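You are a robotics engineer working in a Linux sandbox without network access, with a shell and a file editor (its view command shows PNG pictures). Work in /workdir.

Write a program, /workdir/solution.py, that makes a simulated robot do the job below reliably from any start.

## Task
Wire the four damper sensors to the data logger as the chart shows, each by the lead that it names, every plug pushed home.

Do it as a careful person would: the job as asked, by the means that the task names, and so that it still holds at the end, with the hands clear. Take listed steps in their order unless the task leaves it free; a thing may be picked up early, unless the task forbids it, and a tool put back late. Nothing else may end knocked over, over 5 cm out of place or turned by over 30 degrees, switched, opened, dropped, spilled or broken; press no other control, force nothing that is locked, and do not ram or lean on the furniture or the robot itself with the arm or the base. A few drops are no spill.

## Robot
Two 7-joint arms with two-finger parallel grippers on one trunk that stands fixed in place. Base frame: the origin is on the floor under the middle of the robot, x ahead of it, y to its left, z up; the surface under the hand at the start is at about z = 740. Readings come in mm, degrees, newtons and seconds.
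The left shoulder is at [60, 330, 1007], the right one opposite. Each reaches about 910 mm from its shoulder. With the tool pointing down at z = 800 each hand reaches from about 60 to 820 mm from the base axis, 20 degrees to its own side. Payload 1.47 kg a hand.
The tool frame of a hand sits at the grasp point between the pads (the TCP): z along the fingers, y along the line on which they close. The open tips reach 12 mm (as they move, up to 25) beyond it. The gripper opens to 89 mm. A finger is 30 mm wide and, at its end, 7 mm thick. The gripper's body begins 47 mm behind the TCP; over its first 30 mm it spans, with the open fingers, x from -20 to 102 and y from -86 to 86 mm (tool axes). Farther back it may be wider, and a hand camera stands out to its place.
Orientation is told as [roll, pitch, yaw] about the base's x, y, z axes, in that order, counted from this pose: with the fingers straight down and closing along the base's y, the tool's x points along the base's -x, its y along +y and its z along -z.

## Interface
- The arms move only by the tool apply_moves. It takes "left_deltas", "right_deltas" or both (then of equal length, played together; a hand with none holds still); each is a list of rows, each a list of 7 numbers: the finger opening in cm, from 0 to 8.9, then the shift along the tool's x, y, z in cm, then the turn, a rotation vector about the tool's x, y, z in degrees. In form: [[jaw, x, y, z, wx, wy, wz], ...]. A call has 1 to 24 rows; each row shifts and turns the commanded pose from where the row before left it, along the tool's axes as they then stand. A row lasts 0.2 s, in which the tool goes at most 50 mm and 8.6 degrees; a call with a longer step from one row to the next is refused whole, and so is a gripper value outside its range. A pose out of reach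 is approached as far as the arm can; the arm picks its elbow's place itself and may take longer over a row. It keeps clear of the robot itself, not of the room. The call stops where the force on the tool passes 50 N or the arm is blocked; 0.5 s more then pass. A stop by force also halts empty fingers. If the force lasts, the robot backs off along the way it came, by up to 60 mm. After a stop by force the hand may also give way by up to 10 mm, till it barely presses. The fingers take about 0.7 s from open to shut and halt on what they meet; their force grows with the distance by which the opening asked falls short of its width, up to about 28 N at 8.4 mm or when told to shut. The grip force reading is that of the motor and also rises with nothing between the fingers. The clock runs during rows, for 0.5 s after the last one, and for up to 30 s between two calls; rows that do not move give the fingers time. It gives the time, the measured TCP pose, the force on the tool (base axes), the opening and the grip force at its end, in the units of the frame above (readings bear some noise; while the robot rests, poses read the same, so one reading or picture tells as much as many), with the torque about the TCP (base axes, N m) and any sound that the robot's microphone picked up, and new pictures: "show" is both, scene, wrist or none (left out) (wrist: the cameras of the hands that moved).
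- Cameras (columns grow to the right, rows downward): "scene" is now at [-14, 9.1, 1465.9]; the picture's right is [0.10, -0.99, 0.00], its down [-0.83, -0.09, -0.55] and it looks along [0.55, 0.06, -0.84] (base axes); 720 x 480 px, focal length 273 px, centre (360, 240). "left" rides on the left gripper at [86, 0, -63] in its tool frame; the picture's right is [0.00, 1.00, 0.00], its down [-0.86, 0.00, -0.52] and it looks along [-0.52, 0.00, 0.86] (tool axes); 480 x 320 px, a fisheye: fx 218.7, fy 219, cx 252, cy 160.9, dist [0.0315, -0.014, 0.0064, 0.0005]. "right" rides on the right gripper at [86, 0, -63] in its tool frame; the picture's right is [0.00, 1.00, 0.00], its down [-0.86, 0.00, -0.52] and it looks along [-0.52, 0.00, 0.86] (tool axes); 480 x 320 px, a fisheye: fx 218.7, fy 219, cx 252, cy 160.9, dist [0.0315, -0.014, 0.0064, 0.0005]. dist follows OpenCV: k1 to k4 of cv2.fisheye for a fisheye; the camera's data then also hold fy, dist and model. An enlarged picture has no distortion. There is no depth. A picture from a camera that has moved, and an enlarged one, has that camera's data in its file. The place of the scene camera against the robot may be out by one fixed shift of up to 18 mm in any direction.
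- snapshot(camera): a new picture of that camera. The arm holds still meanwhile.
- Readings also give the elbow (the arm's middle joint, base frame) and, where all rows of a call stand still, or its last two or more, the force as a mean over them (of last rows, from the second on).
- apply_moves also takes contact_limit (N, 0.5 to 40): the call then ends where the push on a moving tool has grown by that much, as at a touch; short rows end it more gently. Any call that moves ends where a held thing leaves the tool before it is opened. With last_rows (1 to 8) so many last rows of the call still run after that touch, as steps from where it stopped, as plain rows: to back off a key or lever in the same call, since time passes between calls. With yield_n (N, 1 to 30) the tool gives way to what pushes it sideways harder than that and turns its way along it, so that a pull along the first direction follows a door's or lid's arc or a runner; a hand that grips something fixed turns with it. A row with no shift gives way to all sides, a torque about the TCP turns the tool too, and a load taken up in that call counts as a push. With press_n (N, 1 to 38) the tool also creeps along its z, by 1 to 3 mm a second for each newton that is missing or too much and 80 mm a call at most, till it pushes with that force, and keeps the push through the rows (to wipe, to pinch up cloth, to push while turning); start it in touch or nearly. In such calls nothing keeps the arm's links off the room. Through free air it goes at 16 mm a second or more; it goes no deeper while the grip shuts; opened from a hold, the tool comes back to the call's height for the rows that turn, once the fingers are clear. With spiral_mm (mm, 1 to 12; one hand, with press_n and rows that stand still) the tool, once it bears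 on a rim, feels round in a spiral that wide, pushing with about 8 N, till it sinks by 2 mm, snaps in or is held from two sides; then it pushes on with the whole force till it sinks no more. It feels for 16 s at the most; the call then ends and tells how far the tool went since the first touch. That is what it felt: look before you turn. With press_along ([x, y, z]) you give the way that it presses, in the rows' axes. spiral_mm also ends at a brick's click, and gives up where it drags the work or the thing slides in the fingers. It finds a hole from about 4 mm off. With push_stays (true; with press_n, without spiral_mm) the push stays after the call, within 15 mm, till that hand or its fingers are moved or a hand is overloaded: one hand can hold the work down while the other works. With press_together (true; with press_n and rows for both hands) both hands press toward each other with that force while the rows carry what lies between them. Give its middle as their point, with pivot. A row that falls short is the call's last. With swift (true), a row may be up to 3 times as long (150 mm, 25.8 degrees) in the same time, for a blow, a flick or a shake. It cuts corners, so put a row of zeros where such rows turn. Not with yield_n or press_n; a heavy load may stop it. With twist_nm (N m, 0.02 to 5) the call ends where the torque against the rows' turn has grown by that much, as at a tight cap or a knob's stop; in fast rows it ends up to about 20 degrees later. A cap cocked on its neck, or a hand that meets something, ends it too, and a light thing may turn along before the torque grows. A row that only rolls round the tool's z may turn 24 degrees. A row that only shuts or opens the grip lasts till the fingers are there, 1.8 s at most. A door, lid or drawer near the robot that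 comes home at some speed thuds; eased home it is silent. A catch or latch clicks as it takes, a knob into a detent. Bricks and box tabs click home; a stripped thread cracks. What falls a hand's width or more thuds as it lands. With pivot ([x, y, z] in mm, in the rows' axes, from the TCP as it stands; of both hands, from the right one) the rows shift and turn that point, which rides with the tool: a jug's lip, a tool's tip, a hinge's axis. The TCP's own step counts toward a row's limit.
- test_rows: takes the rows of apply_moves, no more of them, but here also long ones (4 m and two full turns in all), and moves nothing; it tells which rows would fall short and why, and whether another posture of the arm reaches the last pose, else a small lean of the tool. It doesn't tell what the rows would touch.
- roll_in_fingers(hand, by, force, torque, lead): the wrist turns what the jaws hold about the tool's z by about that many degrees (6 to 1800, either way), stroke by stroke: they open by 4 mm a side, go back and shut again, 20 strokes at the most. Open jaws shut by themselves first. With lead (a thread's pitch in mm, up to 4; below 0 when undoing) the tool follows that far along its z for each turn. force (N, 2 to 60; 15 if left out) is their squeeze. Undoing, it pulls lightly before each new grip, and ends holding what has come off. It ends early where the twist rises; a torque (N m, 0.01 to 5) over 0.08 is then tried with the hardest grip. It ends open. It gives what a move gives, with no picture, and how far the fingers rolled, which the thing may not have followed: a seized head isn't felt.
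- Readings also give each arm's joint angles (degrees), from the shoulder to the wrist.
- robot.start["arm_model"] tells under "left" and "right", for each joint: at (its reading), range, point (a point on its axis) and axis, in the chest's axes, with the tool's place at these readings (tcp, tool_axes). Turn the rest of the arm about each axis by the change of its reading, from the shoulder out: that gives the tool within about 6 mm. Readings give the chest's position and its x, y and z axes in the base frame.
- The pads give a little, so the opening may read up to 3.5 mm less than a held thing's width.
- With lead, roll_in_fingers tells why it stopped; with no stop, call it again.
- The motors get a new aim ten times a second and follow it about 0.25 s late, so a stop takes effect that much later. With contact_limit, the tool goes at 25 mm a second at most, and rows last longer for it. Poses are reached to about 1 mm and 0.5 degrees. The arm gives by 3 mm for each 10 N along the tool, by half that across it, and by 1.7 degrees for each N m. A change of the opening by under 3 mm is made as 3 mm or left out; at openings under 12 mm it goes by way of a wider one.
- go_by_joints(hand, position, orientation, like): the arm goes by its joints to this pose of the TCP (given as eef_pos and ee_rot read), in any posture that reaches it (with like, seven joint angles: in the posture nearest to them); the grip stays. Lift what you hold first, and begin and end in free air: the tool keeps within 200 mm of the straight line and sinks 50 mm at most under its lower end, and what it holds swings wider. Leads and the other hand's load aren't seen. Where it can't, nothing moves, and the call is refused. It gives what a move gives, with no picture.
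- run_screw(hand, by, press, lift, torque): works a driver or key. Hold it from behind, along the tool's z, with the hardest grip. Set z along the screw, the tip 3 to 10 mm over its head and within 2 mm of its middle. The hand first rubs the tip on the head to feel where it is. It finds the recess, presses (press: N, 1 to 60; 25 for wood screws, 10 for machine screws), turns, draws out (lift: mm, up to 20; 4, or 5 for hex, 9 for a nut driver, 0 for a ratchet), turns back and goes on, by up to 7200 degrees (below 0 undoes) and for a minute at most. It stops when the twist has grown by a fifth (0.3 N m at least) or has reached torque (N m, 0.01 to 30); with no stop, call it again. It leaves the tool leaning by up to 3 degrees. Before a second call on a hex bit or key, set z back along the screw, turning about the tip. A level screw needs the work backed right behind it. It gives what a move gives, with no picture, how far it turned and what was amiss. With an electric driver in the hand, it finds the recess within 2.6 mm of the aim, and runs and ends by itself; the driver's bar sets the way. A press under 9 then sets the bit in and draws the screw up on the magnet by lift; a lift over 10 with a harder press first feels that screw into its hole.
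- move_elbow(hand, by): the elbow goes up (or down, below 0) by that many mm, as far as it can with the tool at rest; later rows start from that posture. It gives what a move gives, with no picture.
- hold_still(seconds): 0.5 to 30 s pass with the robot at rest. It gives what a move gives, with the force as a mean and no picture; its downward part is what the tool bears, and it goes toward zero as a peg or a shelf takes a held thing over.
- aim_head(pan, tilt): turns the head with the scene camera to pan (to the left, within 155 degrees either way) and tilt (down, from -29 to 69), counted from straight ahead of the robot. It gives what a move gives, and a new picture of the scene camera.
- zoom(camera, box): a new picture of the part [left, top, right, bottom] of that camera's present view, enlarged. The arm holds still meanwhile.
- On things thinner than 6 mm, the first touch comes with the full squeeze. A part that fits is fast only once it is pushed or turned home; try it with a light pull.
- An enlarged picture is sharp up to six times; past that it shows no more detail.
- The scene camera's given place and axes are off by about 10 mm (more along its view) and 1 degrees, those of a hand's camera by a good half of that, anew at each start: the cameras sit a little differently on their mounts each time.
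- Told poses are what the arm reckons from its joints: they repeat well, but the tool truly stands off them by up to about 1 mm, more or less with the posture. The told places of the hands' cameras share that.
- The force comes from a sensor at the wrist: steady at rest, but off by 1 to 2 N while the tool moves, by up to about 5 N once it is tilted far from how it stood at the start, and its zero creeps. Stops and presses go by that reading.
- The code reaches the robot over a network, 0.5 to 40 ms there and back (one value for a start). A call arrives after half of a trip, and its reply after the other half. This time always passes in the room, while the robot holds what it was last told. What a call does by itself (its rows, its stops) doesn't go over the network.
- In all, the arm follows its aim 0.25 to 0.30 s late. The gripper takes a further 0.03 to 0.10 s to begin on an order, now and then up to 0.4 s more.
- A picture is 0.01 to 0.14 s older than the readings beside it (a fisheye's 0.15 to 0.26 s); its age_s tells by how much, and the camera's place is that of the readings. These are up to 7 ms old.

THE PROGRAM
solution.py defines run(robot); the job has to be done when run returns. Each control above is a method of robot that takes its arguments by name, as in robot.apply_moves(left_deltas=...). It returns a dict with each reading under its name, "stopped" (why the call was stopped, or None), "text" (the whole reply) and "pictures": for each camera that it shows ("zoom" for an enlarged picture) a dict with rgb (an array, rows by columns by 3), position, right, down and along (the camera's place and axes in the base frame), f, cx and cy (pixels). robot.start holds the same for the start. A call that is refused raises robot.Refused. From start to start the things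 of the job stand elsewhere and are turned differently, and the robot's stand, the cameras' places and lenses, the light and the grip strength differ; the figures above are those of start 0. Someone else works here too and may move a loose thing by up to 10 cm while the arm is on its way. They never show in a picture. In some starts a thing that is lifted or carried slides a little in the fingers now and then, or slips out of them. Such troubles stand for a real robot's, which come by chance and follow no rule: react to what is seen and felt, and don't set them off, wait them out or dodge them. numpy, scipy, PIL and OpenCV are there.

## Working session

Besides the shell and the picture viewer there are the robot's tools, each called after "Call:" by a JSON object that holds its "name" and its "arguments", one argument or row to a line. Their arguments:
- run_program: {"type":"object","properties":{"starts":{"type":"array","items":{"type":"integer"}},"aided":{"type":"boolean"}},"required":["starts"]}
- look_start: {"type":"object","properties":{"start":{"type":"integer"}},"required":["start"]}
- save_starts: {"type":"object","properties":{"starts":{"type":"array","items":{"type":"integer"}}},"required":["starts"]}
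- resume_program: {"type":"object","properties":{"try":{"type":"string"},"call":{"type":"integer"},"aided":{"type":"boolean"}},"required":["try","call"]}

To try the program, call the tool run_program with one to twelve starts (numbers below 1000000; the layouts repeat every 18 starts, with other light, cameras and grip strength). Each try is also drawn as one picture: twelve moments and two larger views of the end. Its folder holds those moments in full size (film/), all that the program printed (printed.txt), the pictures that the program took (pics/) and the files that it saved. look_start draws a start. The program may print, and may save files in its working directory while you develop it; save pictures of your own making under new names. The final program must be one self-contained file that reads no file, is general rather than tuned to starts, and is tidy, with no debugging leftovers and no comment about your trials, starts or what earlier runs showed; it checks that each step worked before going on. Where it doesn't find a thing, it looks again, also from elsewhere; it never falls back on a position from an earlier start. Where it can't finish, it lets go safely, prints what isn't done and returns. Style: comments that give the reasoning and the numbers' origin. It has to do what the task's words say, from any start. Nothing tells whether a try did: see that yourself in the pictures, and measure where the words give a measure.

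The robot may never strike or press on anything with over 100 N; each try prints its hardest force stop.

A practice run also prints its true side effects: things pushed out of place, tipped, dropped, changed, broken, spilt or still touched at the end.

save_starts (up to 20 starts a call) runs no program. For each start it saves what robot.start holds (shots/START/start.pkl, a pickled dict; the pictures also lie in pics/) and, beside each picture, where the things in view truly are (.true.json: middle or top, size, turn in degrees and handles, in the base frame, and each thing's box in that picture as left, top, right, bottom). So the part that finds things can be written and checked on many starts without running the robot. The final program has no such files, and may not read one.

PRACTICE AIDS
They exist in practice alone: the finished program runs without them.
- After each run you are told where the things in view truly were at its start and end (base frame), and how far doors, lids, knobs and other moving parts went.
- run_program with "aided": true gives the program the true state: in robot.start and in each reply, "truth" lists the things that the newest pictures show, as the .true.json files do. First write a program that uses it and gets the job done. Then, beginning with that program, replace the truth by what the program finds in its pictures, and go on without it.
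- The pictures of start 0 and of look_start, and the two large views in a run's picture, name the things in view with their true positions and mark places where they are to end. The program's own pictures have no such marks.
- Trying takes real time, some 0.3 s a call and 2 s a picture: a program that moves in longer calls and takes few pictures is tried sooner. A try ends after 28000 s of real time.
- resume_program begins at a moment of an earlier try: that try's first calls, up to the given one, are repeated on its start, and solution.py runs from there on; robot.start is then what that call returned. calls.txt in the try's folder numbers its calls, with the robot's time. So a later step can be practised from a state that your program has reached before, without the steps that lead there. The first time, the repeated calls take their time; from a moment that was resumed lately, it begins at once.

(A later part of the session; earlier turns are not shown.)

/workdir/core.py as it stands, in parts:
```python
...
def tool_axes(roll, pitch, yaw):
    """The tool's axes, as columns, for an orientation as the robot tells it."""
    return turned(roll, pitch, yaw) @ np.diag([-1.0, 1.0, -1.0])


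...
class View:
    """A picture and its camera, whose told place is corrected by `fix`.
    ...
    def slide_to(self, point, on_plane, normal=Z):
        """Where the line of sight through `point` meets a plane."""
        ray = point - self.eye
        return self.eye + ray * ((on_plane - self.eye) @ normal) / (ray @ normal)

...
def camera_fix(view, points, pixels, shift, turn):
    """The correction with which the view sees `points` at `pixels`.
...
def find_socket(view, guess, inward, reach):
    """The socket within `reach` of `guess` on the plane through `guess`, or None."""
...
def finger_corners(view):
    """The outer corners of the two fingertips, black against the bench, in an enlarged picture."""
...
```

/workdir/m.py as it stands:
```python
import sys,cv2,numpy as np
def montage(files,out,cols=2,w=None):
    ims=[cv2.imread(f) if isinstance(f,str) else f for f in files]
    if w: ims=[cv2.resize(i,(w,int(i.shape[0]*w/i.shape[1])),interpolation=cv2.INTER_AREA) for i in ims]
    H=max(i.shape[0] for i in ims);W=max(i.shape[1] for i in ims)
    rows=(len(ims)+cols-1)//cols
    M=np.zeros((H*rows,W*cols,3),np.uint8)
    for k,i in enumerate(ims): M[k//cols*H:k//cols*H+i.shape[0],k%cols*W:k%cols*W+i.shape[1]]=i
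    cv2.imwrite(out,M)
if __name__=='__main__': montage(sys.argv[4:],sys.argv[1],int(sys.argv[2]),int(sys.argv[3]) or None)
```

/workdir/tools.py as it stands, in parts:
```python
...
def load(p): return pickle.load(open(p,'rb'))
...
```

```bash
cd /workdir && for r in 008 009 010; do echo == $r; cut -c1-230 runs/${r}_start1/printed.txt | grep -v '^left want\|^right want' | head -70; done
```

```text
== 008
left grip 3 30.0 0.0
[402.8, 179.2, 785.5] [-0.1, -0.2, 92.7]
[402.9, 179.2, 785.6] [-0.1, -0.2, 92.7]
[402.9, 179.2, 785.6] [-0.1, -0.2, 92.7]
step [0, 0, 0] [402.5, 178.9, 766.6] [0.0, -0.2, 93.1] F [0.1, -0.1, 0.0] T [0.01, 0.01, 0.0] w 30.0 0.0 13.0 []
wall 31.958717584609985
left grip 0 15.2 27.8
step [0, 0, 0] [402.5, 178.9, 766.6] [0.0, -0.2, 93.1] F [0.1, -0.1, 0.0] T [0.01, -0.01, 0.0] w 15.2 28.1 15.0 []
wall 40.91436004638672
wall 42.11359882354736
step [0, 0, 0] [403.3, 179.1, 810.4] [0.0, 0.3, 93.1] F [0.0, 0.0, -0.3] T [0.0, 0.0, 0.01] w 15.2 28.6 17.3 []
step [0, 0, 0] [509.6, 279.0, 798.9] [-0.2, -0.3, 0.0] F [-0.1, 0.0, -0.2] T [-0.01, -0.03, 0.01] w 15.2 27.9 22.5 []
wall 90.85679388046265
step [0, 0, 0] [521.3, 279.2, 798.9] [-0.2, 0.2, 0.0] F [-0.2, -0.2, -0.1] T [0.01, -0.03, 0.02] w 15.2 27.7 24.4 []
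step [1, 0, 0] [522.3, 279.3, 798.8] [-0.2, 0.2, 0.0] F [-0.2, -0.1, -0.2] T [0.01, -0.03, 0.02] w 15.2 27.8 25.6 []
step [1, 0, 0] [523.4, 279.2, 798.6] [-0.2, 0.2, 0.0] F [-0.2, -0.2, -0.2] T [0.01, -0.03, 0.01] w 15.2 27.7 26.7 []
step [1, 0, 0] [524.0, 279.1, 798.7] [-0.2, 0.2, 0.0] F [-0.1, -0.1, -0.1] T [0.0, -0.02, 0.02] w 15.2 28.1 27.8 []
step [1, 0, 0] [525.4, 279.3, 799.5] [-0.2, 0.2, 0.0] F [-0.1, 0.0, -0.2] T [-0.01, -0.02, 0.01] w 15.2 27.6 28.9 []
step [1, 0, 0] [526.2, 279.2, 799.5] [-0.2, 0.2, 0.0] F [-0.3, -0.1, -0.3] T [-0.01, -0.05, 0.01] w 15.2 28.5 30.0 []
step [1, 0, 0] [527.3, 279.4, 799.3] [-0.2, 0.2, 0.0] F [-0.3, -0.1, -0.1] T [0.01, -0.05, 0.01] w 15.2 27.9 31.2 []
step [1, 0, 0] [528.2, 279.4, 799.4] [-0.2, 0.2, 0.0] F [-0.2, -0.1, -0.1] T [0.01, -0.03, 0.01] w 15.2 28.0 32.3 []
step [1, 0, 0] [529.2, 279.1, 799.0] [-0.2, 0.2, 0.0] F [-0.3, -0.1, -0.2] T [0.0, -0.04, 0.02] w 15.2 28.0 33.4 []
step [1, 0, 0] [530.2, 279.4, 799.0] [-0.2, 0.2, 0.0] F [-0.2, 0.1, -0.3] T [-0.02, -0.02, 0.02] w 15.2 28.1 34.5 []
step [1, 0, 0] [530.2, 279.4, 798.7] [-0.2, 0.4, 0.0] F [-2.7, -0.1, 0.3] T [0.0, 0.03, 0.01] w 15.2 28.2 35.6 []
step [1, 0, 0] [530.0, 279.4, 798.4] [-0.2, 0.5, 0.0] F [-4.9, -0.1, 1.3] T [0.01, 0.05, 0.01] w 15.2 28.4 36.8 []
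step [1, 0, 0] [530.1, 279.4, 798.5] [-0.2, 0.6, 0.0] F [-6.8, -0.1, 1.4] T [0.02, 0.07, 0.01] w 15.2 27.4 37.9 []
step [1, 0, 0] [530.1, 279.4, 798.5] [-0.1, 0.7, 0.0] F [-9.2, 0.0, 2.5] T [0.01, 0.08, 0.01] w 14.8 27.5 39.0 []
step [1, 0, 0] [530.2, 279.4, 798.6] [-0.1, 0.8, 0.0] F [-11.3, 0.1, 3.4] T [0.01, 0.11, 0.01] w 14.8 28.3 40.1 []
step [1, 0, 0] [530.2, 279.4, 798.5] [-0.1, 1.0, 0.0] F [-13.4, 0.1, 4.3] T [0.01, 0.11, 0.01] w 14.8 28.0 41.3 []
step [1, 0, 0] [530.3, 279.4, 798.3] [-0.1, 1.1, -0.1] F [-15.2, 0.0, 5.0] T [0.02, 0.14, 0.01] w 14.8 28.0 42.4 []
step [1, 0, 0] [530.3, 279.4, 797.9] [-0.1, 1.2, -0.1] F [-16.9, 0.1, 5.5] T [0.01, 0.14, 0.02] w 14.8 27.5 43.5 []
step [1, 0, 0] [530.4, 279.2, 797.2] [-0.1, 1.4, -0.1] F [-18.8, 0.0, 6.2] T [0.02, 0.16, 0.02] w 14.8 27.8 44.6 []
step [1, 0, 0] [530.4, 279.2, 797.2] [-0.1, 1.5, -0.1] F [-20.3, -0.1, 6.4] T [0.02, 0.19, 0.02] w 14.8 27.8 45.7 []
step [1, 0, 0] [530.5, 279.2, 797.2] [-0.1, 1.6, -0.1] F [-22.3, 0.1, 7.4] T [0.01, 0.21, 0.01] w 14.8 28.1 46.9 []
step [1, 0, 0] [530.5, 279.2, 797.0] [0.0, 1.7, -0.2] F [-24.4, 0.1, 8.2] T [0.01, 0.23, 0.02] w 14.8 27.8 48.0 []
step [1, 0, 0] [530.4, 279.2, 796.8] [0.0, 1.8, -0.2] F [-26.4, 0.2, 8.8] T [0.01, 0.25, 0.01] w 14.8 28.3 49.1 []
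wall 219.69748616218567
left grip 2.8 28.0 0.0
step [0, 0, 0] [530.4, 279.3, 796.8] [0.0, 1.8, -0.1] F [-0.1, 0.0, 0.1] T [0.01, -0.01, 0.0] w 28.0 0.2 52.0 []
   T [524.0, 306.0, 748.0] -145.0 90
   T [384.0, -175.0, 747.0] -68.0 90
== 009
[521.3 279.1 799.1]
step [5.7 0.3 5.4] [527.2, 279.2, 804.8] [-0.2, 0.2, 0.0] F [-0.1, 0.0, -0.4] T [-0.01, -0.03, 0.02] w 15.2 27.5 25.7 []
step [1.5, 0, 0] [527.9, 279.1, 804.7] [-0.2, 0.2, 0.0] F [-0.1, -0.2, -0.2] T [0.01, -0.03, 0.01] w 15.2 28.1 26.5 []
step [1.5, 0, 0] [529.5, 279.2, 804.5] [-0.2, 0.2, 0.0] F [-0.1, 0.1, -0.2] T [-0.02, -0.01, 0.01] w 15.2 28.2 27.2 []
step [1.5, 0, 0] [530.4, 279.4, 804.0] [-0.1, 0.3, 0.1] F [-1.4, 0.8, -0.9] T [0.01, 0.01, 0.04] w 15.2 27.9 27.9 []
step [1.5, 0, 0] [531.6, 279.8, 804.1] [-0.1, 0.4, 0.0] F [-3.7, 0.5, 0.7] T [0.02, 0.0, 0.03] w 15.2 27.8 28.6 []
step [1.5, 0, 0] [532.6, 279.5, 804.1] [-0.1, 0.5, 0.0] F [-5.8, 0.5, 1.4] T [0.01, 0.01, 0.03] w 15.2 27.9 29.4 []
step [1.5, 0, 0] [532.9, 279.5, 804.1] [-0.1, 0.5, 0.0] F [-7.7, 0.7, 2.8] T [0.01, -0.01, 0.04] w 15.2 27.4 30.1 []
step [1.5, 0, 0] [533.6, 279.7, 804.2] [-0.1, 0.7, 0.0] F [-9.5, 0.6, 3.6] T [0.02, 0.0, 0.04] w 15.2 27.8 30.8 []
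step [1.5, 0, 0] [534.0, 279.7, 804.2] [-0.1, 0.7, 0.0] F [-11.4, 0.7, 5.1] T [0.01, 0.01, 0.04] w 15.2 28.2 31.5 []
step [3, 0, 0] [534.9, 279.6, 804.3] [-0.1, 0.9, 0.0] F [-16.0, 0.7, 6.9] T [0.02, 0.05, 0.04] w 15.2 27.8 32.2 []
step [3, 0, 0] [538.4, 279.5, 804.3] [-0.1, 1.0, 0.1] F [-16.5, 1.9, 7.1] T [0.04, 0.09, 0.07] w 15.2 27.9 33.0 ['heard: snap']
step [3, 0, 0] [539.8, 279.7, 804.0] [-0.1, 1.0, 0.0] F [-18.9, 0.9, 8.0] T [0.01, 0.07, 0.02] w 15.2 27.8 33.7 []
step [3, 0, 0] [540.0, 279.7, 803.8] [0.0, 1.5, 0.0] F [-24.8, 2.2, 11.0] T [0.02, 0.13, 0.05] w 14.8 28.3 34.4 []
step [3, 0, 0] [540.6, 279.7, 803.4] [0.1, 2.1, 0.0] F [-30.2, 2.3, 12.2] T [0.0, 0.34, -0.02] w 14.8 28.1 35.1 []
step [3, 0, 0] [541.0, 279.7, 803.3] [0.2, 2.5, -0.1] F [-33.4, 2.3, 14.5] T [0.01, 0.51, -0.01] w 14.8 27.8 35.9 []
   T [543.0, 280.0, 785.0] -30.0 90
   T [384.0, -173.0, 747.0] 137.0 90
step [-3, 0, 0] [540.9, 279.6, 803.1] [0.2, 2.2, 0.0] F [-28.3, 2.3, 11.6] T [0.01, 0.47, 0.0] w 14.8 27.9 36.6 []
step [-3, 0, 0] [540.7, 279.6, 803.0] [0.2, 1.9, 0.0] F [-21.1, 2.0, 7.0] T [0.0, 0.4, 0.02] w 14.8 28.1 37.3 []
step [-3, 0, 0] [540.6, 279.6, 802.9] [0.2, 1.5, 0.1] F [-13.9, 1.7, 3.5] T [0.01, 0.31, 0.03] w 14.8 28.1 38.1 []
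step [-3, 0, 0] [540.5, 279.5, 802.7] [0.1, 1.1, 0.1] F [-7.2, 1.3, -0.4] T [-0.01, 0.27, 0.04] w 14.8 27.7 38.8 []
step [-3, 0, 0] [540.4, 279.6, 802.6] [0.1, 0.8, 0.0] F [-3.0, 0.1, -2.6] T [-0.02, 0.21, 0.01] w 14.8 27.9 39.5 []
step [-3, 0, 0] [540.2, 279.6, 802.5] [0.0, 0.5, 0.0] F [3.5, -0.3, -6.4] T [-0.01, 0.14, 0.01] w 14.8 28.2 40.2 []
step [-3, 0, 0] [540.0, 279.6, 802.3] [0.0, 0.1, 0.0] F [10.1, -0.4, -9.3] T [-0.02, 0.09, 0.01] w 14.8 28.0 41.0 []
step [-3, 0, 0] [539.2, 279.6, 802.1] [0.0, -0.2, 0.0] F [14.3, -0.6, -11.0] T [-0.01, 0.01, 0.0] w 14.8 28.2 41.7 []
step [-3, 0, 0] [536.3, 279.5, 802.4] [0.0, -0.2, 0.0] F [14.8, -0.4, -11.1] T [-0.02, 0.03, -0.01] w 14.8 28.1 42.4 []
step [-3, 0, 0] [527.3, 279.6, 804.8] [0.0, 0.2, 0.0] F [0.0, 0.0, -0.2] T [0.0, -0.01, 0.01] w 14.8 27.8 43.1 ['heard: pop']
wall 89.44529342651367
== 010
--- 1.2 0
step [5.7 1.7 5.3] [527.2, 281.5, 804.7] [-0.2, 0.2, 0.0] F [-0.1, 0.0, -0.3] T [0.0, -0.03, 0.01] w 15.2 27.8 25.1 []
step [-0.2 -0.7 -0.3] [527.2, 280.0, 804.8] [-0.2, 0.2, 0.0] F [-0.2, 0.0, -0.3] T [0.0, -0.04, 0.01] w 15.2 27.9 25.8 []
step [7, 0, 0] [531.9, 279.8, 803.9] [-0.2, 0.5, -0.1] F [-5.0, -0.9, 1.1] T [-0.02, -0.02, -0.01] w 15.2 28.0 26.7 []
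step [-7, 0, 0] [526.9, 280.9, 804.1] [-0.2, 0.2, 0.0] F [0.0, -0.1, -0.1] T [0.0, 0.0, 0.01] w 15.2 28.1 27.5 []
--- 2 0
step [0.1 0.7 0.3] [526.9, 280.8, 804.0] [-0.2, 0.2, 0.0] F [0.1, 0.0, -0.2] T [-0.01, 0.0, 0.01] w 15.2 27.8 28.2 []
step [0.1 0.8 0.4] [526.8, 281.7, 805.0] [-0.2, 0.2, 0.0] F [0.0, -0.1, -0.2] T [0.02, -0.01, 0.01] w 15.2 28.1 28.9 []
step [7, 0, 0] [532.0, 279.8, 804.3] [0.1, 0.5, -0.4] F [-4.9, -2.8, 1.2] T [-0.07, 0.03, -0.07] w 14.8 28.6 29.8 []
step [-7, 0, 0] [527.1, 282.3, 805.1] [0.1, 0.1, -0.1] F [0.3, -0.3, -0.2] T [0.04, 0.04, 0.01] w 14.8 28.0 30.6 []
--- 2.8 0
step [-0.1  0.1 -0.7] [527.1, 281.7, 804.0] [0.1, 0.1, -0.1] F [0.0, -0.1, -0.3] T [0.0, -0.01, 0.01] w 14.8 27.8 31.3 []
step [-0.1  0.7  0.4] [527.0, 281.7, 804.1] [0.1, 0.1, -0.1] F [0.0, -0.1, -0.3] T [0.0, -0.01, 0.01] w 14.8 27.7 32.0 []
step [7, 0, 0] [531.6, 280.0, 803.9] [0.0, 0.4, -0.5] F [-4.2, -3.5, 0.6] T [-0.07, 0.04, -0.09] w 14.8 27.8 32.9 []
step [-7, 0, 0] [526.9, 282.2, 804.1] [0.1, 0.1, -0.1] F [-0.1, 0.1, 0.1] T [-0.01, -0.03, 0.01] w 14.8 27.4 33.6 []
--- 0 -2
step [ 0.1 -2.6 -1.7] [526.7, 279.5, 802.8] [0.2, 0.1, -0.2] F [-0.1, 0.1, -0.2] T [-0.01, -0.03, 0.01] w 14.8 28.4 34.4 []
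step [ 0.3  0.1 -0.4] [526.5, 279.6, 802.6] [0.1, 0.1, -0.1] F [-0.2, 0.1, -0.2] T [-0.02, -0.03, 0.01] w 14.8 27.9 35.1 []
step [7, 0, 0] [532.1, 279.6, 803.3] [0.2, 0.2, -0.1] F [-5.7, 0.3, 4.1] T [-0.02, -0.05, 0.02] w 14.8 27.6 36.0 []
step [-7, 0, 0] [527.0, 279.5, 802.1] [0.2, 0.1, -0.1] F [0.0, -0.2, -0.1] T [0.02, 0.0, 0.01] w 14.8 27.9 36.7 []
--- 0 2
step [0.  0.1 4.3] [527.2, 279.6, 806.5] [0.1, 0.1, -0.1] F [-0.1, 0.0, -0.3] T [0.0, -0.02, 0.01] w 14.8 27.6 37.5 []
step [-0.2  0.  -0.1] [527.3, 279.5, 806.4] [0.1, 0.1, -0.1] F [-0.1, 0.0, -0.4] T [0.0, -0.02, 0.01] w 14.8 28.0 38.2 []
step [7, 0, 0] [531.8, 280.0, 804.8] [0.2, 0.6, -0.1] F [-2.7, -0.3, -2.8] T [-0.02, 0.1, 0.0] w 14.8 27.7 39.1 []
step [-7, 0, 0] [526.9, 279.5, 807.0] [0.1, 0.0, -0.1] F [-0.2, 0.2, -0.4] T [-0.03, -0.02, 0.01] w 14.8 28.0 39.8 []
--- spiral
step [ 0.1  3.1 -4.6] [527.0, 283.3, 801.5] [0.1, 0.2, -0.1] F [-0.2, -0.3, -0.2] T [0.04, -0.03, 0.01] w 14.8 27.5 40.5 []
step [ 0.  -0.7  0.9] [526.9, 282.0, 802.5] [0.2, 0.1, -0.1] F [-0.2, 0.0, -0.2] T [0.01, -0.04, 0.01] w 14.8 27.9 41.3 []
step [2, 0, 0] [528.6, 282.4, 802.7] [0.1, 0.1, -0.1] F [-0.3, -0.2, -0.2] T [0.02, -0.05, 0.01] w 14.8 27.7 42.0 []
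STOP apply_moves stopped in row 2 (left hand): it sank and bears again, or is held from two sides; the commanded pose is now the measured one
time_s: 45.9
left_eef_pos: [540.1, 279.9, 806.0]
left_ee_rot: [0.0, 4.7, -0.3]
left_contact_force: [-0.9, 0.1, -0.6]
left_mean force: [-11.4, -0.36, 3.12]
left_ft_torque: [-0.01, -0.08, 0.01]
left_gripper_width: 14.8
left_finger_force: 27.7
left_joint angles: [8.9, 18.9, -3.2, 120.4, 2.1, 45.4, -176.0]
left_elbow: [203.0, 310.9, 1266.9]
right_eef_pos: [249.5, -419.8, 1049.8]
right_ee_rot: [0.1, 0.2, -44.9]
right_contact_force: [0.3, 0.2, 0.0]
right_mean force: [0.07, 0.24, -0.07]
right_ft_torque: [-0.02, 0.03, 0.0]
right_gripper_width: 88.8
right_finger_force: 0.1
right_joint angles: [31.5, -68.0, -28.4, 142.3, -26.5, 101.7, -120.8]
right_elbow: [-143.9, -484.0, 1160.0]
left joints allow a turn about the tool's z of: [0.0, -360.0]
the left tool went since the first touch: [9.6, -1.8, 3.8]
chest position: [0.3, 0.0, 1007.1]
chest axes: [[1.0, -0.0001, 0.0], [0.0001, 1.0, 0.0], [0.0, 0.0, 1.0]]
head pan, tilt: [1.5, 54.5]
heard: snap
stopped in row 2 (left hand): it sank and bears again, or is held from two sides; the commanded pose is now the measured one
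{'stopped': 'stopped in row 2 (left hand): it sank and bears again, or is held from two sides; the commanded pose is now the measured one', 'time_s': 45.9, 'the left tool went since the first touch': [9.6, -1.8, 3.8], 'head pan, t
step [0, 0, 0] [540.1, 279.9, 805.9] [0.0, 4.7, -0.3] F [-0.9, 0.0, -0.2] T [0.0, -0.11, 0.01] w 14.8 28.0 46.7 []
step [-3, 0, 0] [540.0, 279.9, 805.9] [0.0, 4.5, -0.3] F [3.4, -0.1, -2.3] T [-0.01, -0.12, 0.01] w 14.8 28.1 47.4 []
left grip 2.6 26.0 0.1
step [-10, 0, 30] [526.9, 279.9, 835.9] [0.0, 4.5, -0.3] F [0.1, 0.1, 0.3] T [0.0, 0.02, 0.0] w 26.0 0.1 49.7 []
   T [541.0, 280.0, 786.0] 179.0 87
   T [384.0, -172.0, 747.0] 143.0 90
wall 145.61945962905884
```

```bash
cd /workdir && cat > inhand.py <<'EOF'
import json,glob,sys,numpy as np
def listing(run):
    out=[]
    for f in sorted(glob.glob(f'runs/{run}/pics/*_zoom.json')):
        j=json.load(open(f)); out.append((f[:-5],j))
    return out
if __name__=='__main__':
    for run in sys.argv[1:]:
        print(run,[f.split('/')[-1][:3] for f,j in listing(run) if 870<j['position'][2]<866 or (850<j['position'][2]<872 and j['along'][0]>0.4)])
EOF
python3 inhand.py 012_start7 012_start1 012_start8
```

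```text
012_start7 ['146', '157', '168', '178', '207', '220', '233', '246', '275', '289', '307', '339', '352', '367', '381', '395', '413', '425', '437', '455', '469', '482', '496', '509', '523', '536', '554', '585', '598', '612', '625', '643', '673', '736', '747', '774', '788']
012_start1 ['134', '140', '145', '151', '174', '179', '184', '190', '217', '231', '245', '259', '273', '291', '320', '334', '352', '364', '382', '388', '393', '398', '430', '435', '440', '445', '466', '471', '477', '482', '551', '556', '561', '566', '587', '598', '661', '667', '677', '698', '708', '719', '731', '749', '754', '759', '764', '785', '796']
012_start8 ['075', '089', '100', '115', '145', '157', '170', '190', '195', '201', '206', '237', '258', '270', '282', '311', '317', '322', '327', '349', '354', '359', '364', '395', '406', '424', '435', '469', '474', '479', '484', '516', '528', '556', '586', '591', '597', '602']
```

```bash
cd /workdir && A=runs/012_start7/pics; B=runs/012_start1/pics; C=runs/012_start8/pics; python3 m.py v/a.png 3 480 $A/207_zoom.png $A/220_zoom.png $A/307_zoom.png $A/339_zoom.png $A/413_zoom.png $B/291_zoom.png $B/320_zoom.png $C/075_zoom.png $C/237_zoom.png
```

```text
(no output)
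```

View /workdir/v/a.png

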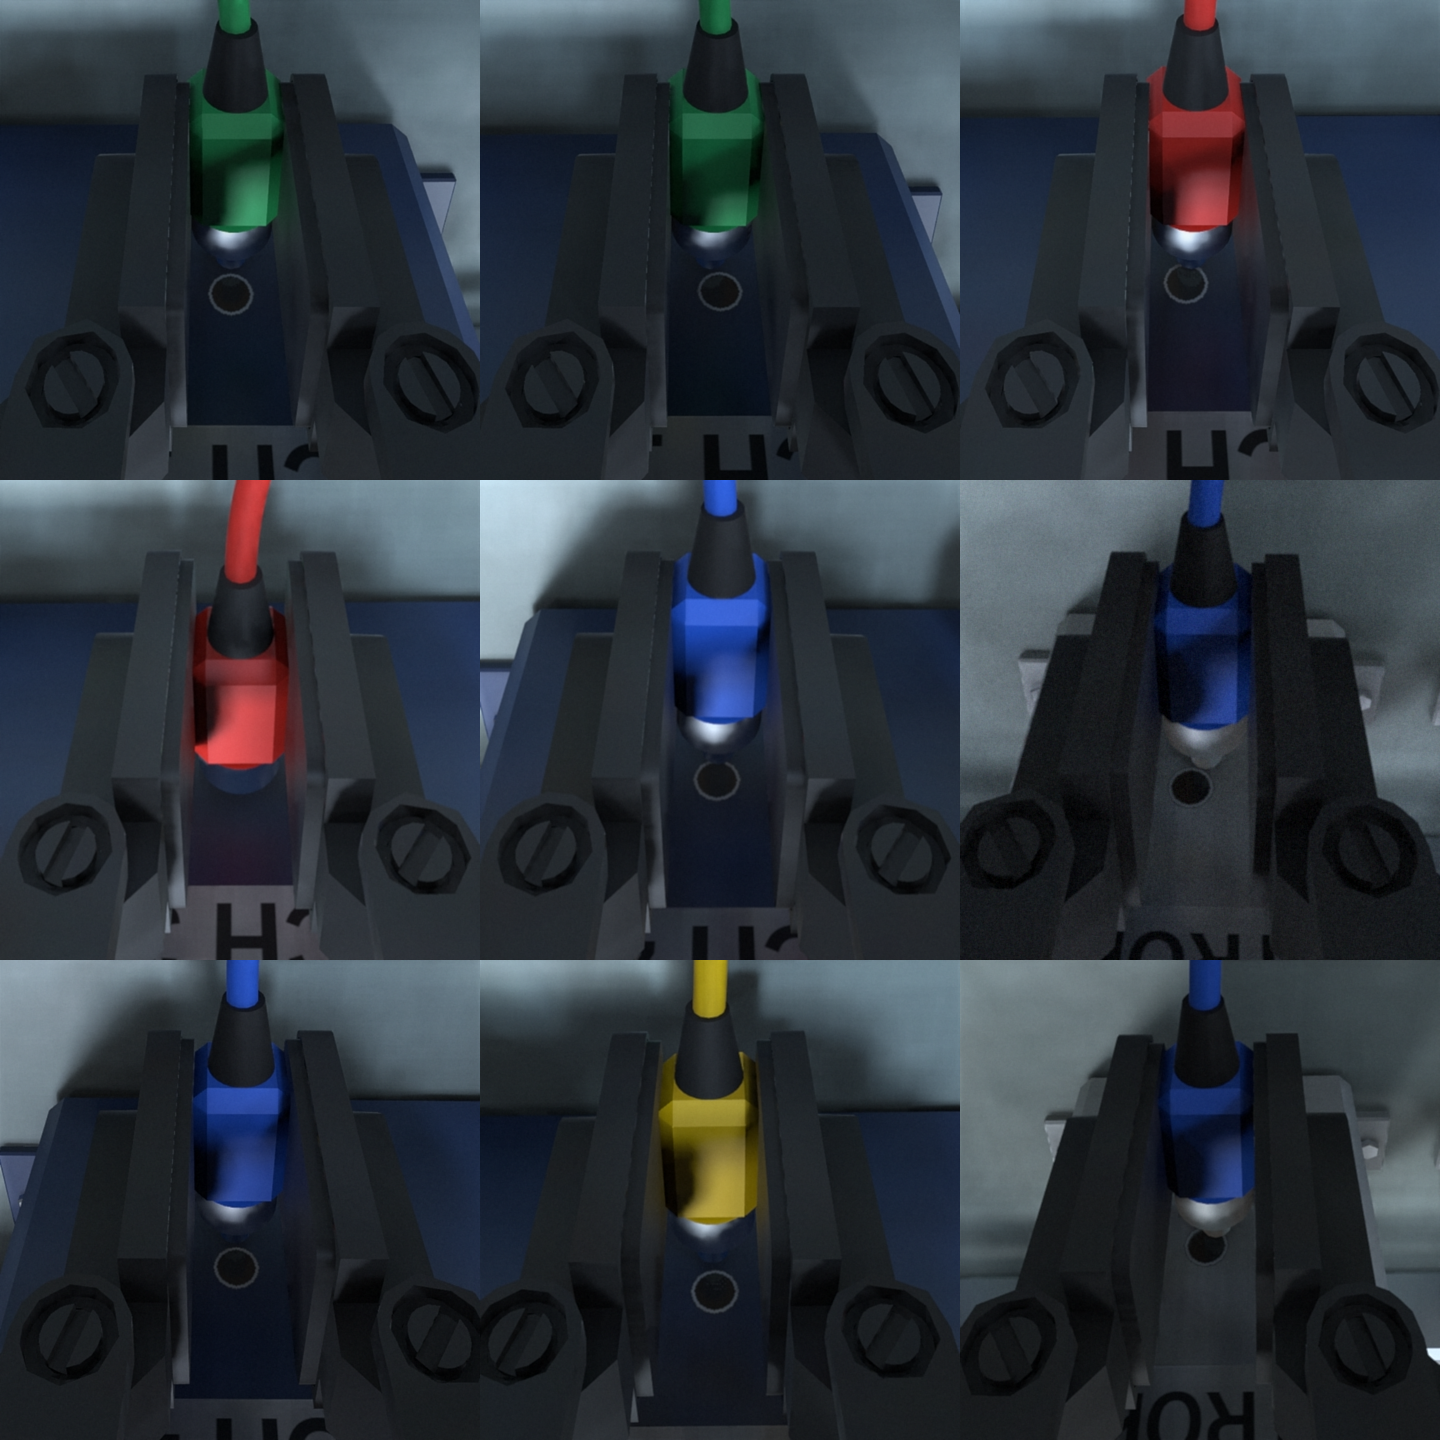

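```bash
cd /workdir && ls runs/012_start7 runs/012_start7/film; python3 - <<'EOF'
from inhand import *
for run in ['012_start7','012_start1','012_start8']:
    L=listing(run)
    print(run,[f.split('/')[-1][:3] for f,j in L if j['position'][2]>1300][-14:], [f.split('/')[-1][:3] for f,j in L if 900<j['position'][2]<1000][-30:])
EOF
```

```text
runs/012_start7:
calls.txt
film
film.png
pics
printed.txt
solution.py

runs/012_start7/film:
00_0s.png
01_33s.png
02_85s.png
03_125s.png
04_188s.png
05_262s.png
06_359s.png
07_491s.png
08_687s.png
09_807s.png
10_945s.png
11_1071s.png
012_start7 ['695', '696', '703', '704', '714', '715', '722', '723', '764', '765', '777', '778', '791', '792'] ['135', '137', '196', '198', '264', '266', '296', '298', '402', '404', '445', '447', '544', '546', '632', '634', '681', '683', '689', '691', '699', '701', '708', '710', '718', '720', '726', '728', '795', '797']
012_start1 ['635', '636', '641', '642', '647', '648', '683', '684', '734', '735', '770', '771', '799', '800'] ['492', '494', '503', '505', '511', '513', '519', '522', '532', '534', '540', '542', '577', '579', '606', '612', '618', '620', '628', '630', '639', '645', '651', '653', '687', '689', '738', '740', '774', '776']
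012_start8 ['501', '502', '531', '532', '541', '542', '561', '562', '572', '573', '607', '608', '617', '618'] ['247', '249', '290', '292', '301', '303', '338', '340', '375', '377', '384', '386', '413', '415', '458', '460', '495', '497', '505', '507', '535', '537', '546', '548', '565', '567', '576', '578', '611', '613']
```

```bash
cd /workdir && A=runs/012_start7/pics; B=runs/012_start1/pics; C=runs/012_start8/pics; python3 m.py v/a.png 2 720 $A/791_zoom.png $A/792_zoom.png $B/799_zoom.png $B/800_zoom.png $C/617_zoom.png $C/618_zoom.png;  python3 m.py v/b.png 3 480 $A/681_zoom.png $A/683_zoom.png $A/691_zoom.png $B/494_zoom.png $B/505_zoom.png $B/522_zoom.png $C/537_zoom.png $C/567_zoom.png $C/613_zoom.png
```

```text
(no output)
```

View /workdir/v/a.png

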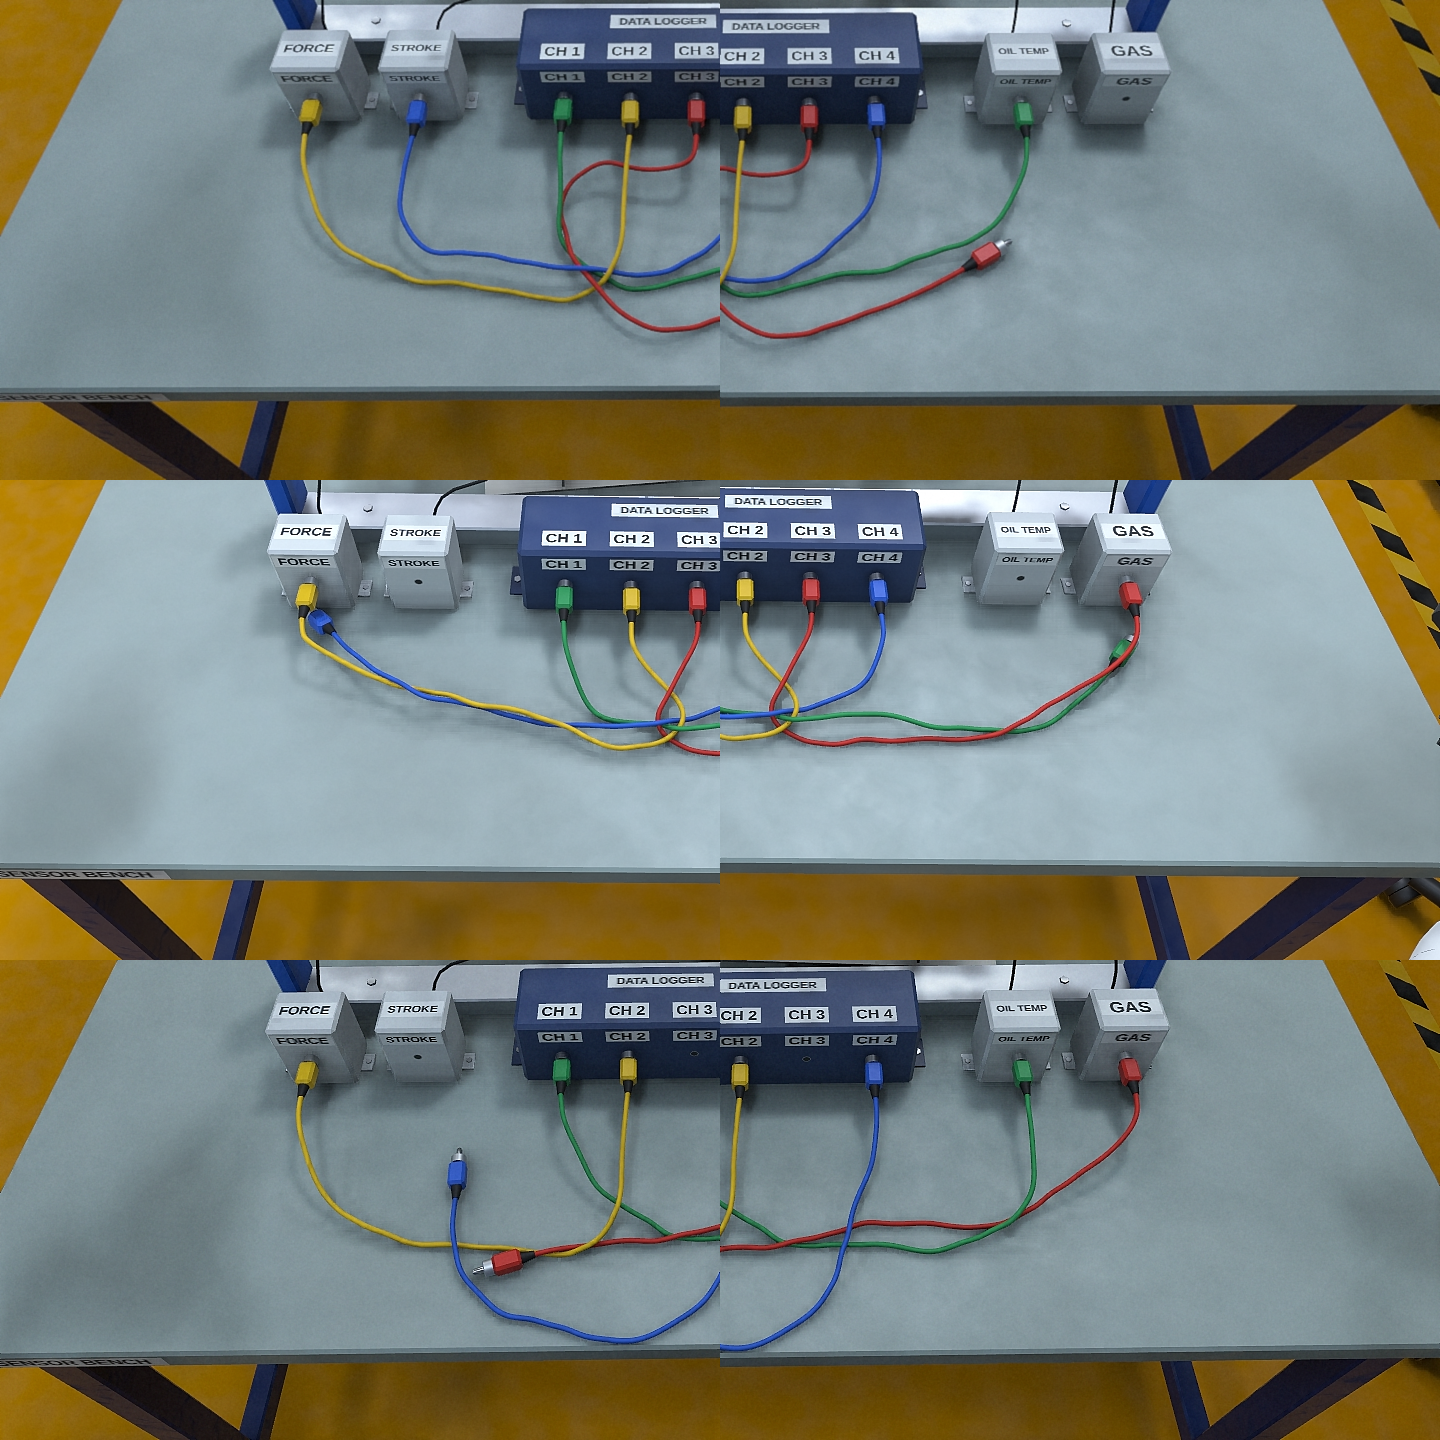

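View /workdir/v/b.png

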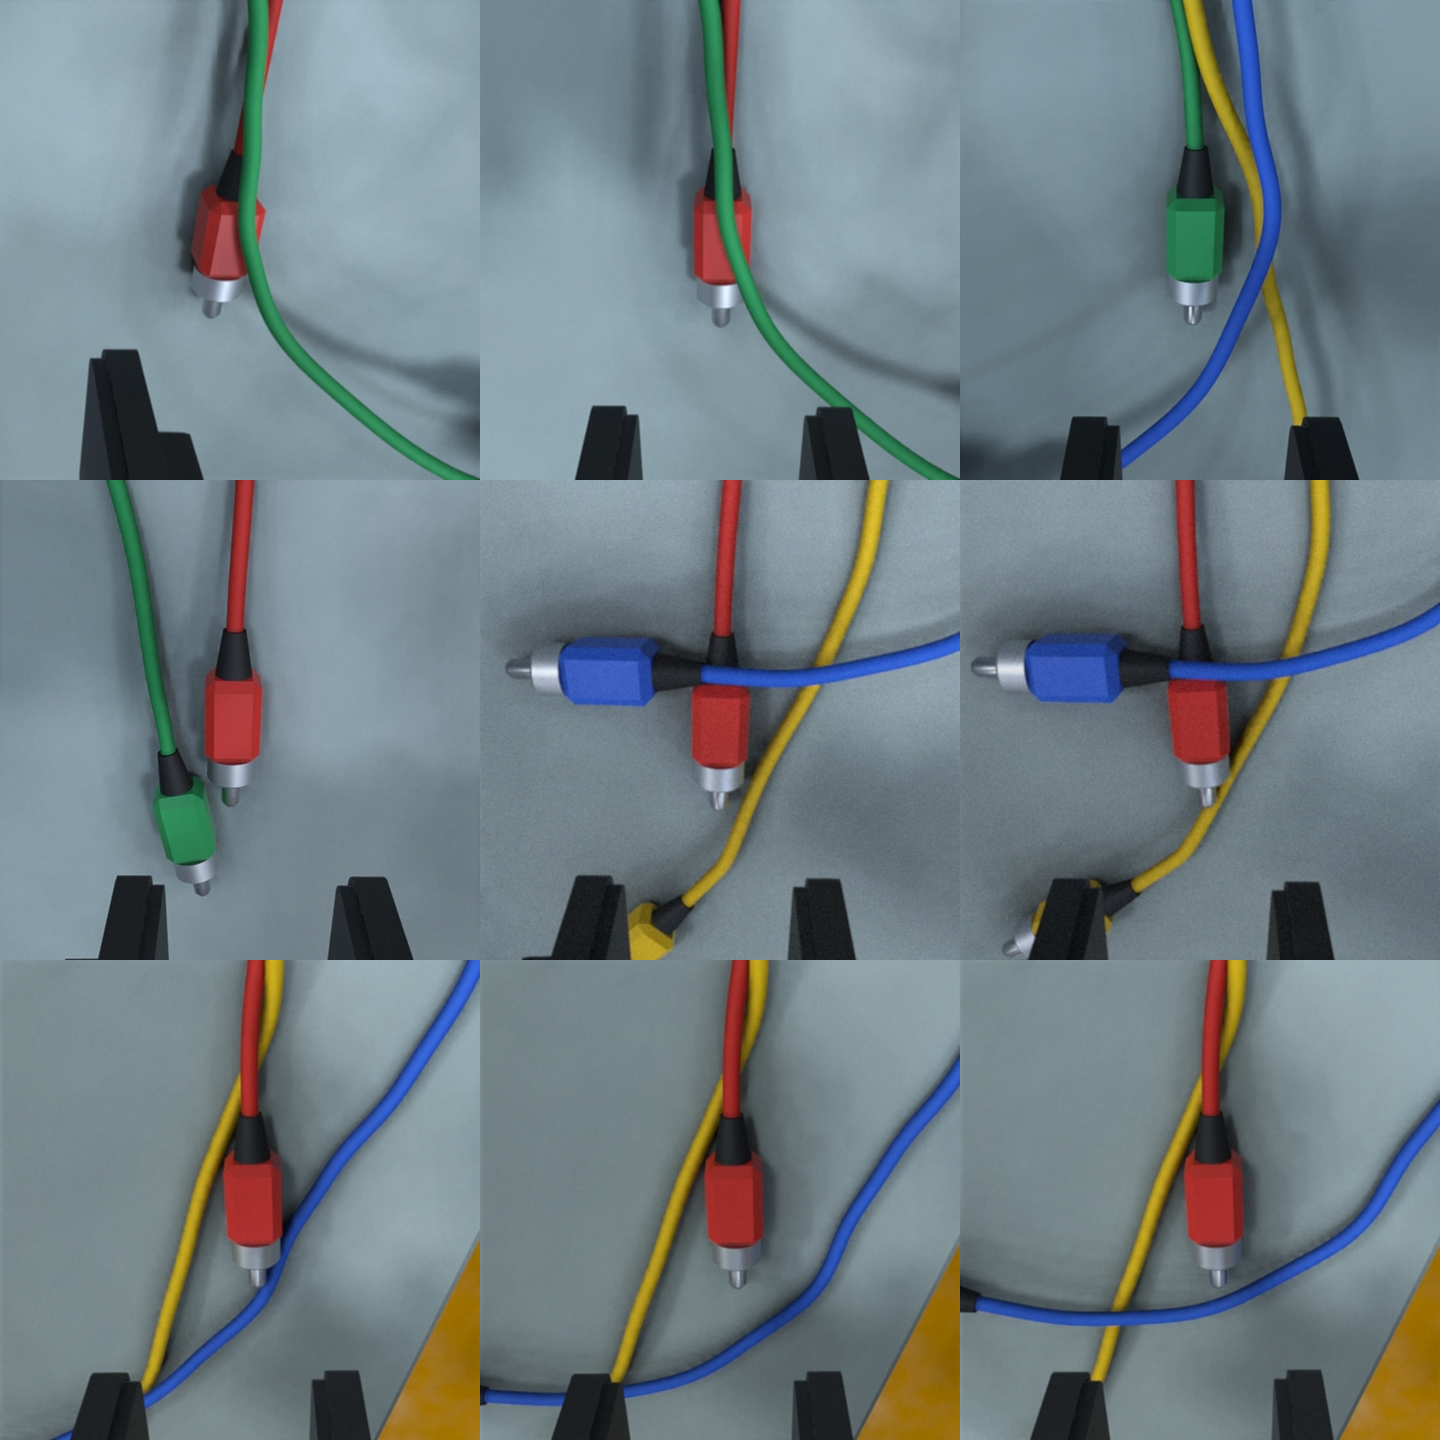

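```bash
cd /workdir && cat > cal.py <<'EOF'
import json,glob,pickle,numpy as np,cv2,re
import core as C
from core import View,tool_axes
np.set_printoptions(suppress=True,precision=2,linewidth=160)
def pic(f):
    j=json.load(open(f+'.json')); p={k:(np.array(v,float) if isinstance(v,list) else v) for k,v in j.items()}
    p['rgb']=cv2.imread(f+'.png')[...,::-1].copy(); return p
def mount(n,side):
    s=pickle.load(open(f'shots/{n}/start.pkl','rb')); p=s['pictures'][side]; A=tool_axes(*s[side+'_ee_rot'])
    return (p['position']-np.array(s[side+'_eef_pos']))@A, np.array([p['right'],p['down'],p['along']])@A
def tool(p,m):
    K=np.array([p['right'],p['down'],p['along']]); A=K.T@m[1]
    U,_,Vt=np.linalg.svd(A); A=U@Vt
    return p['position']-A@m[0],A
if __name__=='__main__':
  for n in (1,7,8,17):
    for side in ('left','right'): print(n,side,mount(n,side)[0],mount(n,side)[1][2])
  truth={1:(560,-50),7:(510,0),8:(510,0)}
  for n in (1,7,8):
    fs=[f[:-5] for f in sorted(glob.glob(f'runs/012_start{n}/pics/*_zoom.json'))]
    hs=[f for f in fs if json.load(open(f+'.json'))['position'][2]<1200][:4]
    for side,(a,b),k in (('left',hs[:2],0),('right',hs[2:],-1)):
        m=mount(n,side); p=pic(a); P,A=tool(p,m); v=View(p,np.zeros(6),A); px=C.finger_corners(v)
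        for corner in ([15,36.5,20.8],[15,38,20.8],[14,38,20.8],[15,38,22]):
            c=np.array(corner); cs=P+np.array([c*[1,-1,1],c])@A.T
            fix=C.camera_fix(v,cs,px,6,.6)
            q=pic(b); Q,B=tool(q,m); w=View(q,fix,B)
            s=np.array([truth[n][0],truth[n][1]+330*(1 if k==0 else -1),785.]); g=s
            for r in (12,4):
                g=C.find_socket(w,g,C.X,r); g=w.slide_to(g,785*C.Z)
            print(n,side,corner,fix,'err',g-s)
EOF
python3 cal.py | grep -v 'socket score'; cat shots/1/pics/*scene.true.json | head -c 1500
```

```text
1 left [ 86.3    0.56 -61.8 ] [-0.52 -0.    0.86]
1 right [ 86.8   -0.39 -62.5 ] [-0.52 -0.    0.86]
7 left [ 86.     0.75 -61.4 ] [-0.52  0.    0.86]
7 right [ 87.   -0.6 -62.6] [-0.52  0.    0.86]
8 left [ 85.9    0.65 -62.1 ] [-0.52  0.    0.86]
8 right [ 86.69  -0.5  -62.95] [-0.52  0.    0.86]
17 left [ 86.8  -0.4 -61.7] [-0.52 -0.    0.86]
17 right [ 85.7  -0.1 -62.6] [-0.52 -0.    0.86]
1 left [15, 36.5, 20.8] [-5.71  2.41  2.63  0.41 -0.05 -0.59] err [-5.31  0.87  0.  ]
1 left [15, 38, 20.8] [-3.02  2.53 -0.65  0.41 -0.05 -0.59] err [-4.04  0.26  0.  ]
1 left [14, 38, 20.8] [-4.    2.53 -0.64  0.41 -0.07 -0.59] err [-2.78  0.26  0.  ]
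1 left [15, 38, 22] [-3.04  2.53  0.53  0.41 -0.04 -0.59] err [-5.56  0.51  0.  ]
1 right [15, 36.5, 20.8] [-10.63  -3.12  10.36   0.25  -0.02  -0.18] err [-2.81  0.18  0.  ]
1 right [15, 38, 20.8] [-8.11 -3.26  7.36  0.25 -0.03 -0.18] err [-1.12 -0.65  0.  ]
1 right [14, 38, 20.8] [-9.1  -3.26  7.38  0.25 -0.04 -0.18] err [ 0.  -0.6  0. ]
1 right [15, 38, 22] [-8.13 -3.26  8.55  0.25 -0.01 -0.18] err [-2.81 -0.41  0.  ]
7 left [15, 36.5, 20.8] [-2.02 -5.88  8.51  0.19  0.08 -0.01] err [-0.31  0.6   0.  ]
7 left [15, 38, 20.8] [ 0.81 -6.09  5.48  0.19  0.08 -0.01] err [1.54 0.39 0.  ]
7 left [14, 38, 20.8] [-0.17 -6.08  5.5   0.19  0.07 -0.01] err [2.77 0.39 0.  ]
7 left [15, 38, 22] [ 0.79 -6.08  6.66  0.19  0.09 -0.01] err [-0.31  0.4   0.  ]
7 right [15, 36.5, 20.8] [-1.47 -0.67  1.69  0.2  -0.   -0.2 ] err [-3.37  0.58  0.  ]
7 right [15, 38, 20.8] [ 1.42 -0.72 -1.66  0.2  -0.   -0.2 ] err [-1.68  0.29  0.  ]
7 right [14, 38, 20.8] [ 0.44 -0.72 -1.64  0.2  -0.01 -0.2 ] err [-0.56  0.23  0.  ]
7 right [15, 38, 22] [ 1.4  -0.72 -0.48  0.2   0.01 -0.2 ] err [-3.37  0.38  0.  ]
8 left [15, 36.5, 20.8] [-3.93  5.85  9.81 -0.5   0.06  0.35] err [-5.97  0.83  0.  ]
8 left [15, 38, 20.8] [-1.19  6.11  6.81 -0.5   0.07  0.35] err [-4.27  0.65  0.  ]
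8 left [14, 38, 20.8] [-2.17  6.11  6.83 -0.51  0.05  0.34] err [-3.41  0.56  0.  ]
8 left [15, 38, 22] [-1.2   6.11  7.99 -0.51  0.08  0.34] err [-5.98  0.83  0.  ]
8 right [15, 36.5, 20.8] [-3.12  1.14  2.55 -0.52 -0.01  0.58] err [-2.53 -0.84  0.  ]
8 right [15, 38, 20.8] [-0.3   1.16 -0.78 -0.52 -0.01  0.58] err [-1.01 -1.14  0.  ]
8 right [14, 38, 20.8] [-1.28  1.16 -0.77 -0.52 -0.03  0.58] err [ 0. -1.  0.]
8 right [15, 38, 22] [-0.32  1.16  0.4  -0.52  0.    0.58] err [-2.53 -1.04  0.  ]
{"time_s": 0.0, "things": [{"name": "yellow lead", "centre": [454.0, -79.0, 743.0], "corners": [[447.0, -325.0, 747.0], [447.0, -325.0, 747.0], [466.0, 166.0, 748.0], [466.0, 166.0, 748.0]], "top_z": 748.0, "box": [300, 247, 471, 261]}, {"name": "yellow plug", "centre": [469.0, 190.0, 748.0], "size": [15.0, 15.0, 54.0], "yaw": -96.0, "tilt": 89, "foot_top_z": [740.0, 756.0], "box": [282, 243, 300, 250]}, {"name": "yellow plug", "centre": [446.0, -350.0, 747.0], "size": [15.0, 15.0, 54.0], "yaw": -21.0, "tilt": 90, "foot_top_z": [740.0, 755.0], "box": [471, 256, 490, 263]}, {"name": "blue lead", "centre": [483.0, 70.0, 744.0], "corners": [[419.0, 307.0, 747.0], [536.0, -166.0, 747.0], [536.0, -166.0, 747.0], [419.0, 307.0, 747.0]], "top_z": 747.0, "box": [247, 230, 413, 261]}, {"name": "blue plug", "centre": [415.0, 331.0, 747.0], "size": [15.0, 15.0, 54.0], "yaw": -50.0, "tilt": 90, "foot_top_z": [740.0, 755.0], "box": [227, 258, 247, 265]}, {"name": "blue plug", "centre": [537.0, -191.0, 747.0], "size": [15.0, 15.0, 54.0], "yaw": -98.0, "tilt": 90, "foot_top_z": [740.0, 755.0], "box": [413, 229, 431, 235]}, {"name": "green lead", "centre": [503.0, -117.0, 743.0], "corners": [[482.0, -359.0, 747.0], [482.0, -359.0, 747.0], [530.0, 125.0, 747.0], [530.0, 125.0, 747.0]], "top_z": 747.0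, "box": [317, 229, 481, 253]}, {"name": "green plug", "centre": [527.0, 149.0, 747.0], "size": [15.0, 15.0, 54.0], "yaw": -97.0, "tilt": 90, "foot_top_z": [740.0, 755.0], "box": [299, 227, 317, 2
```

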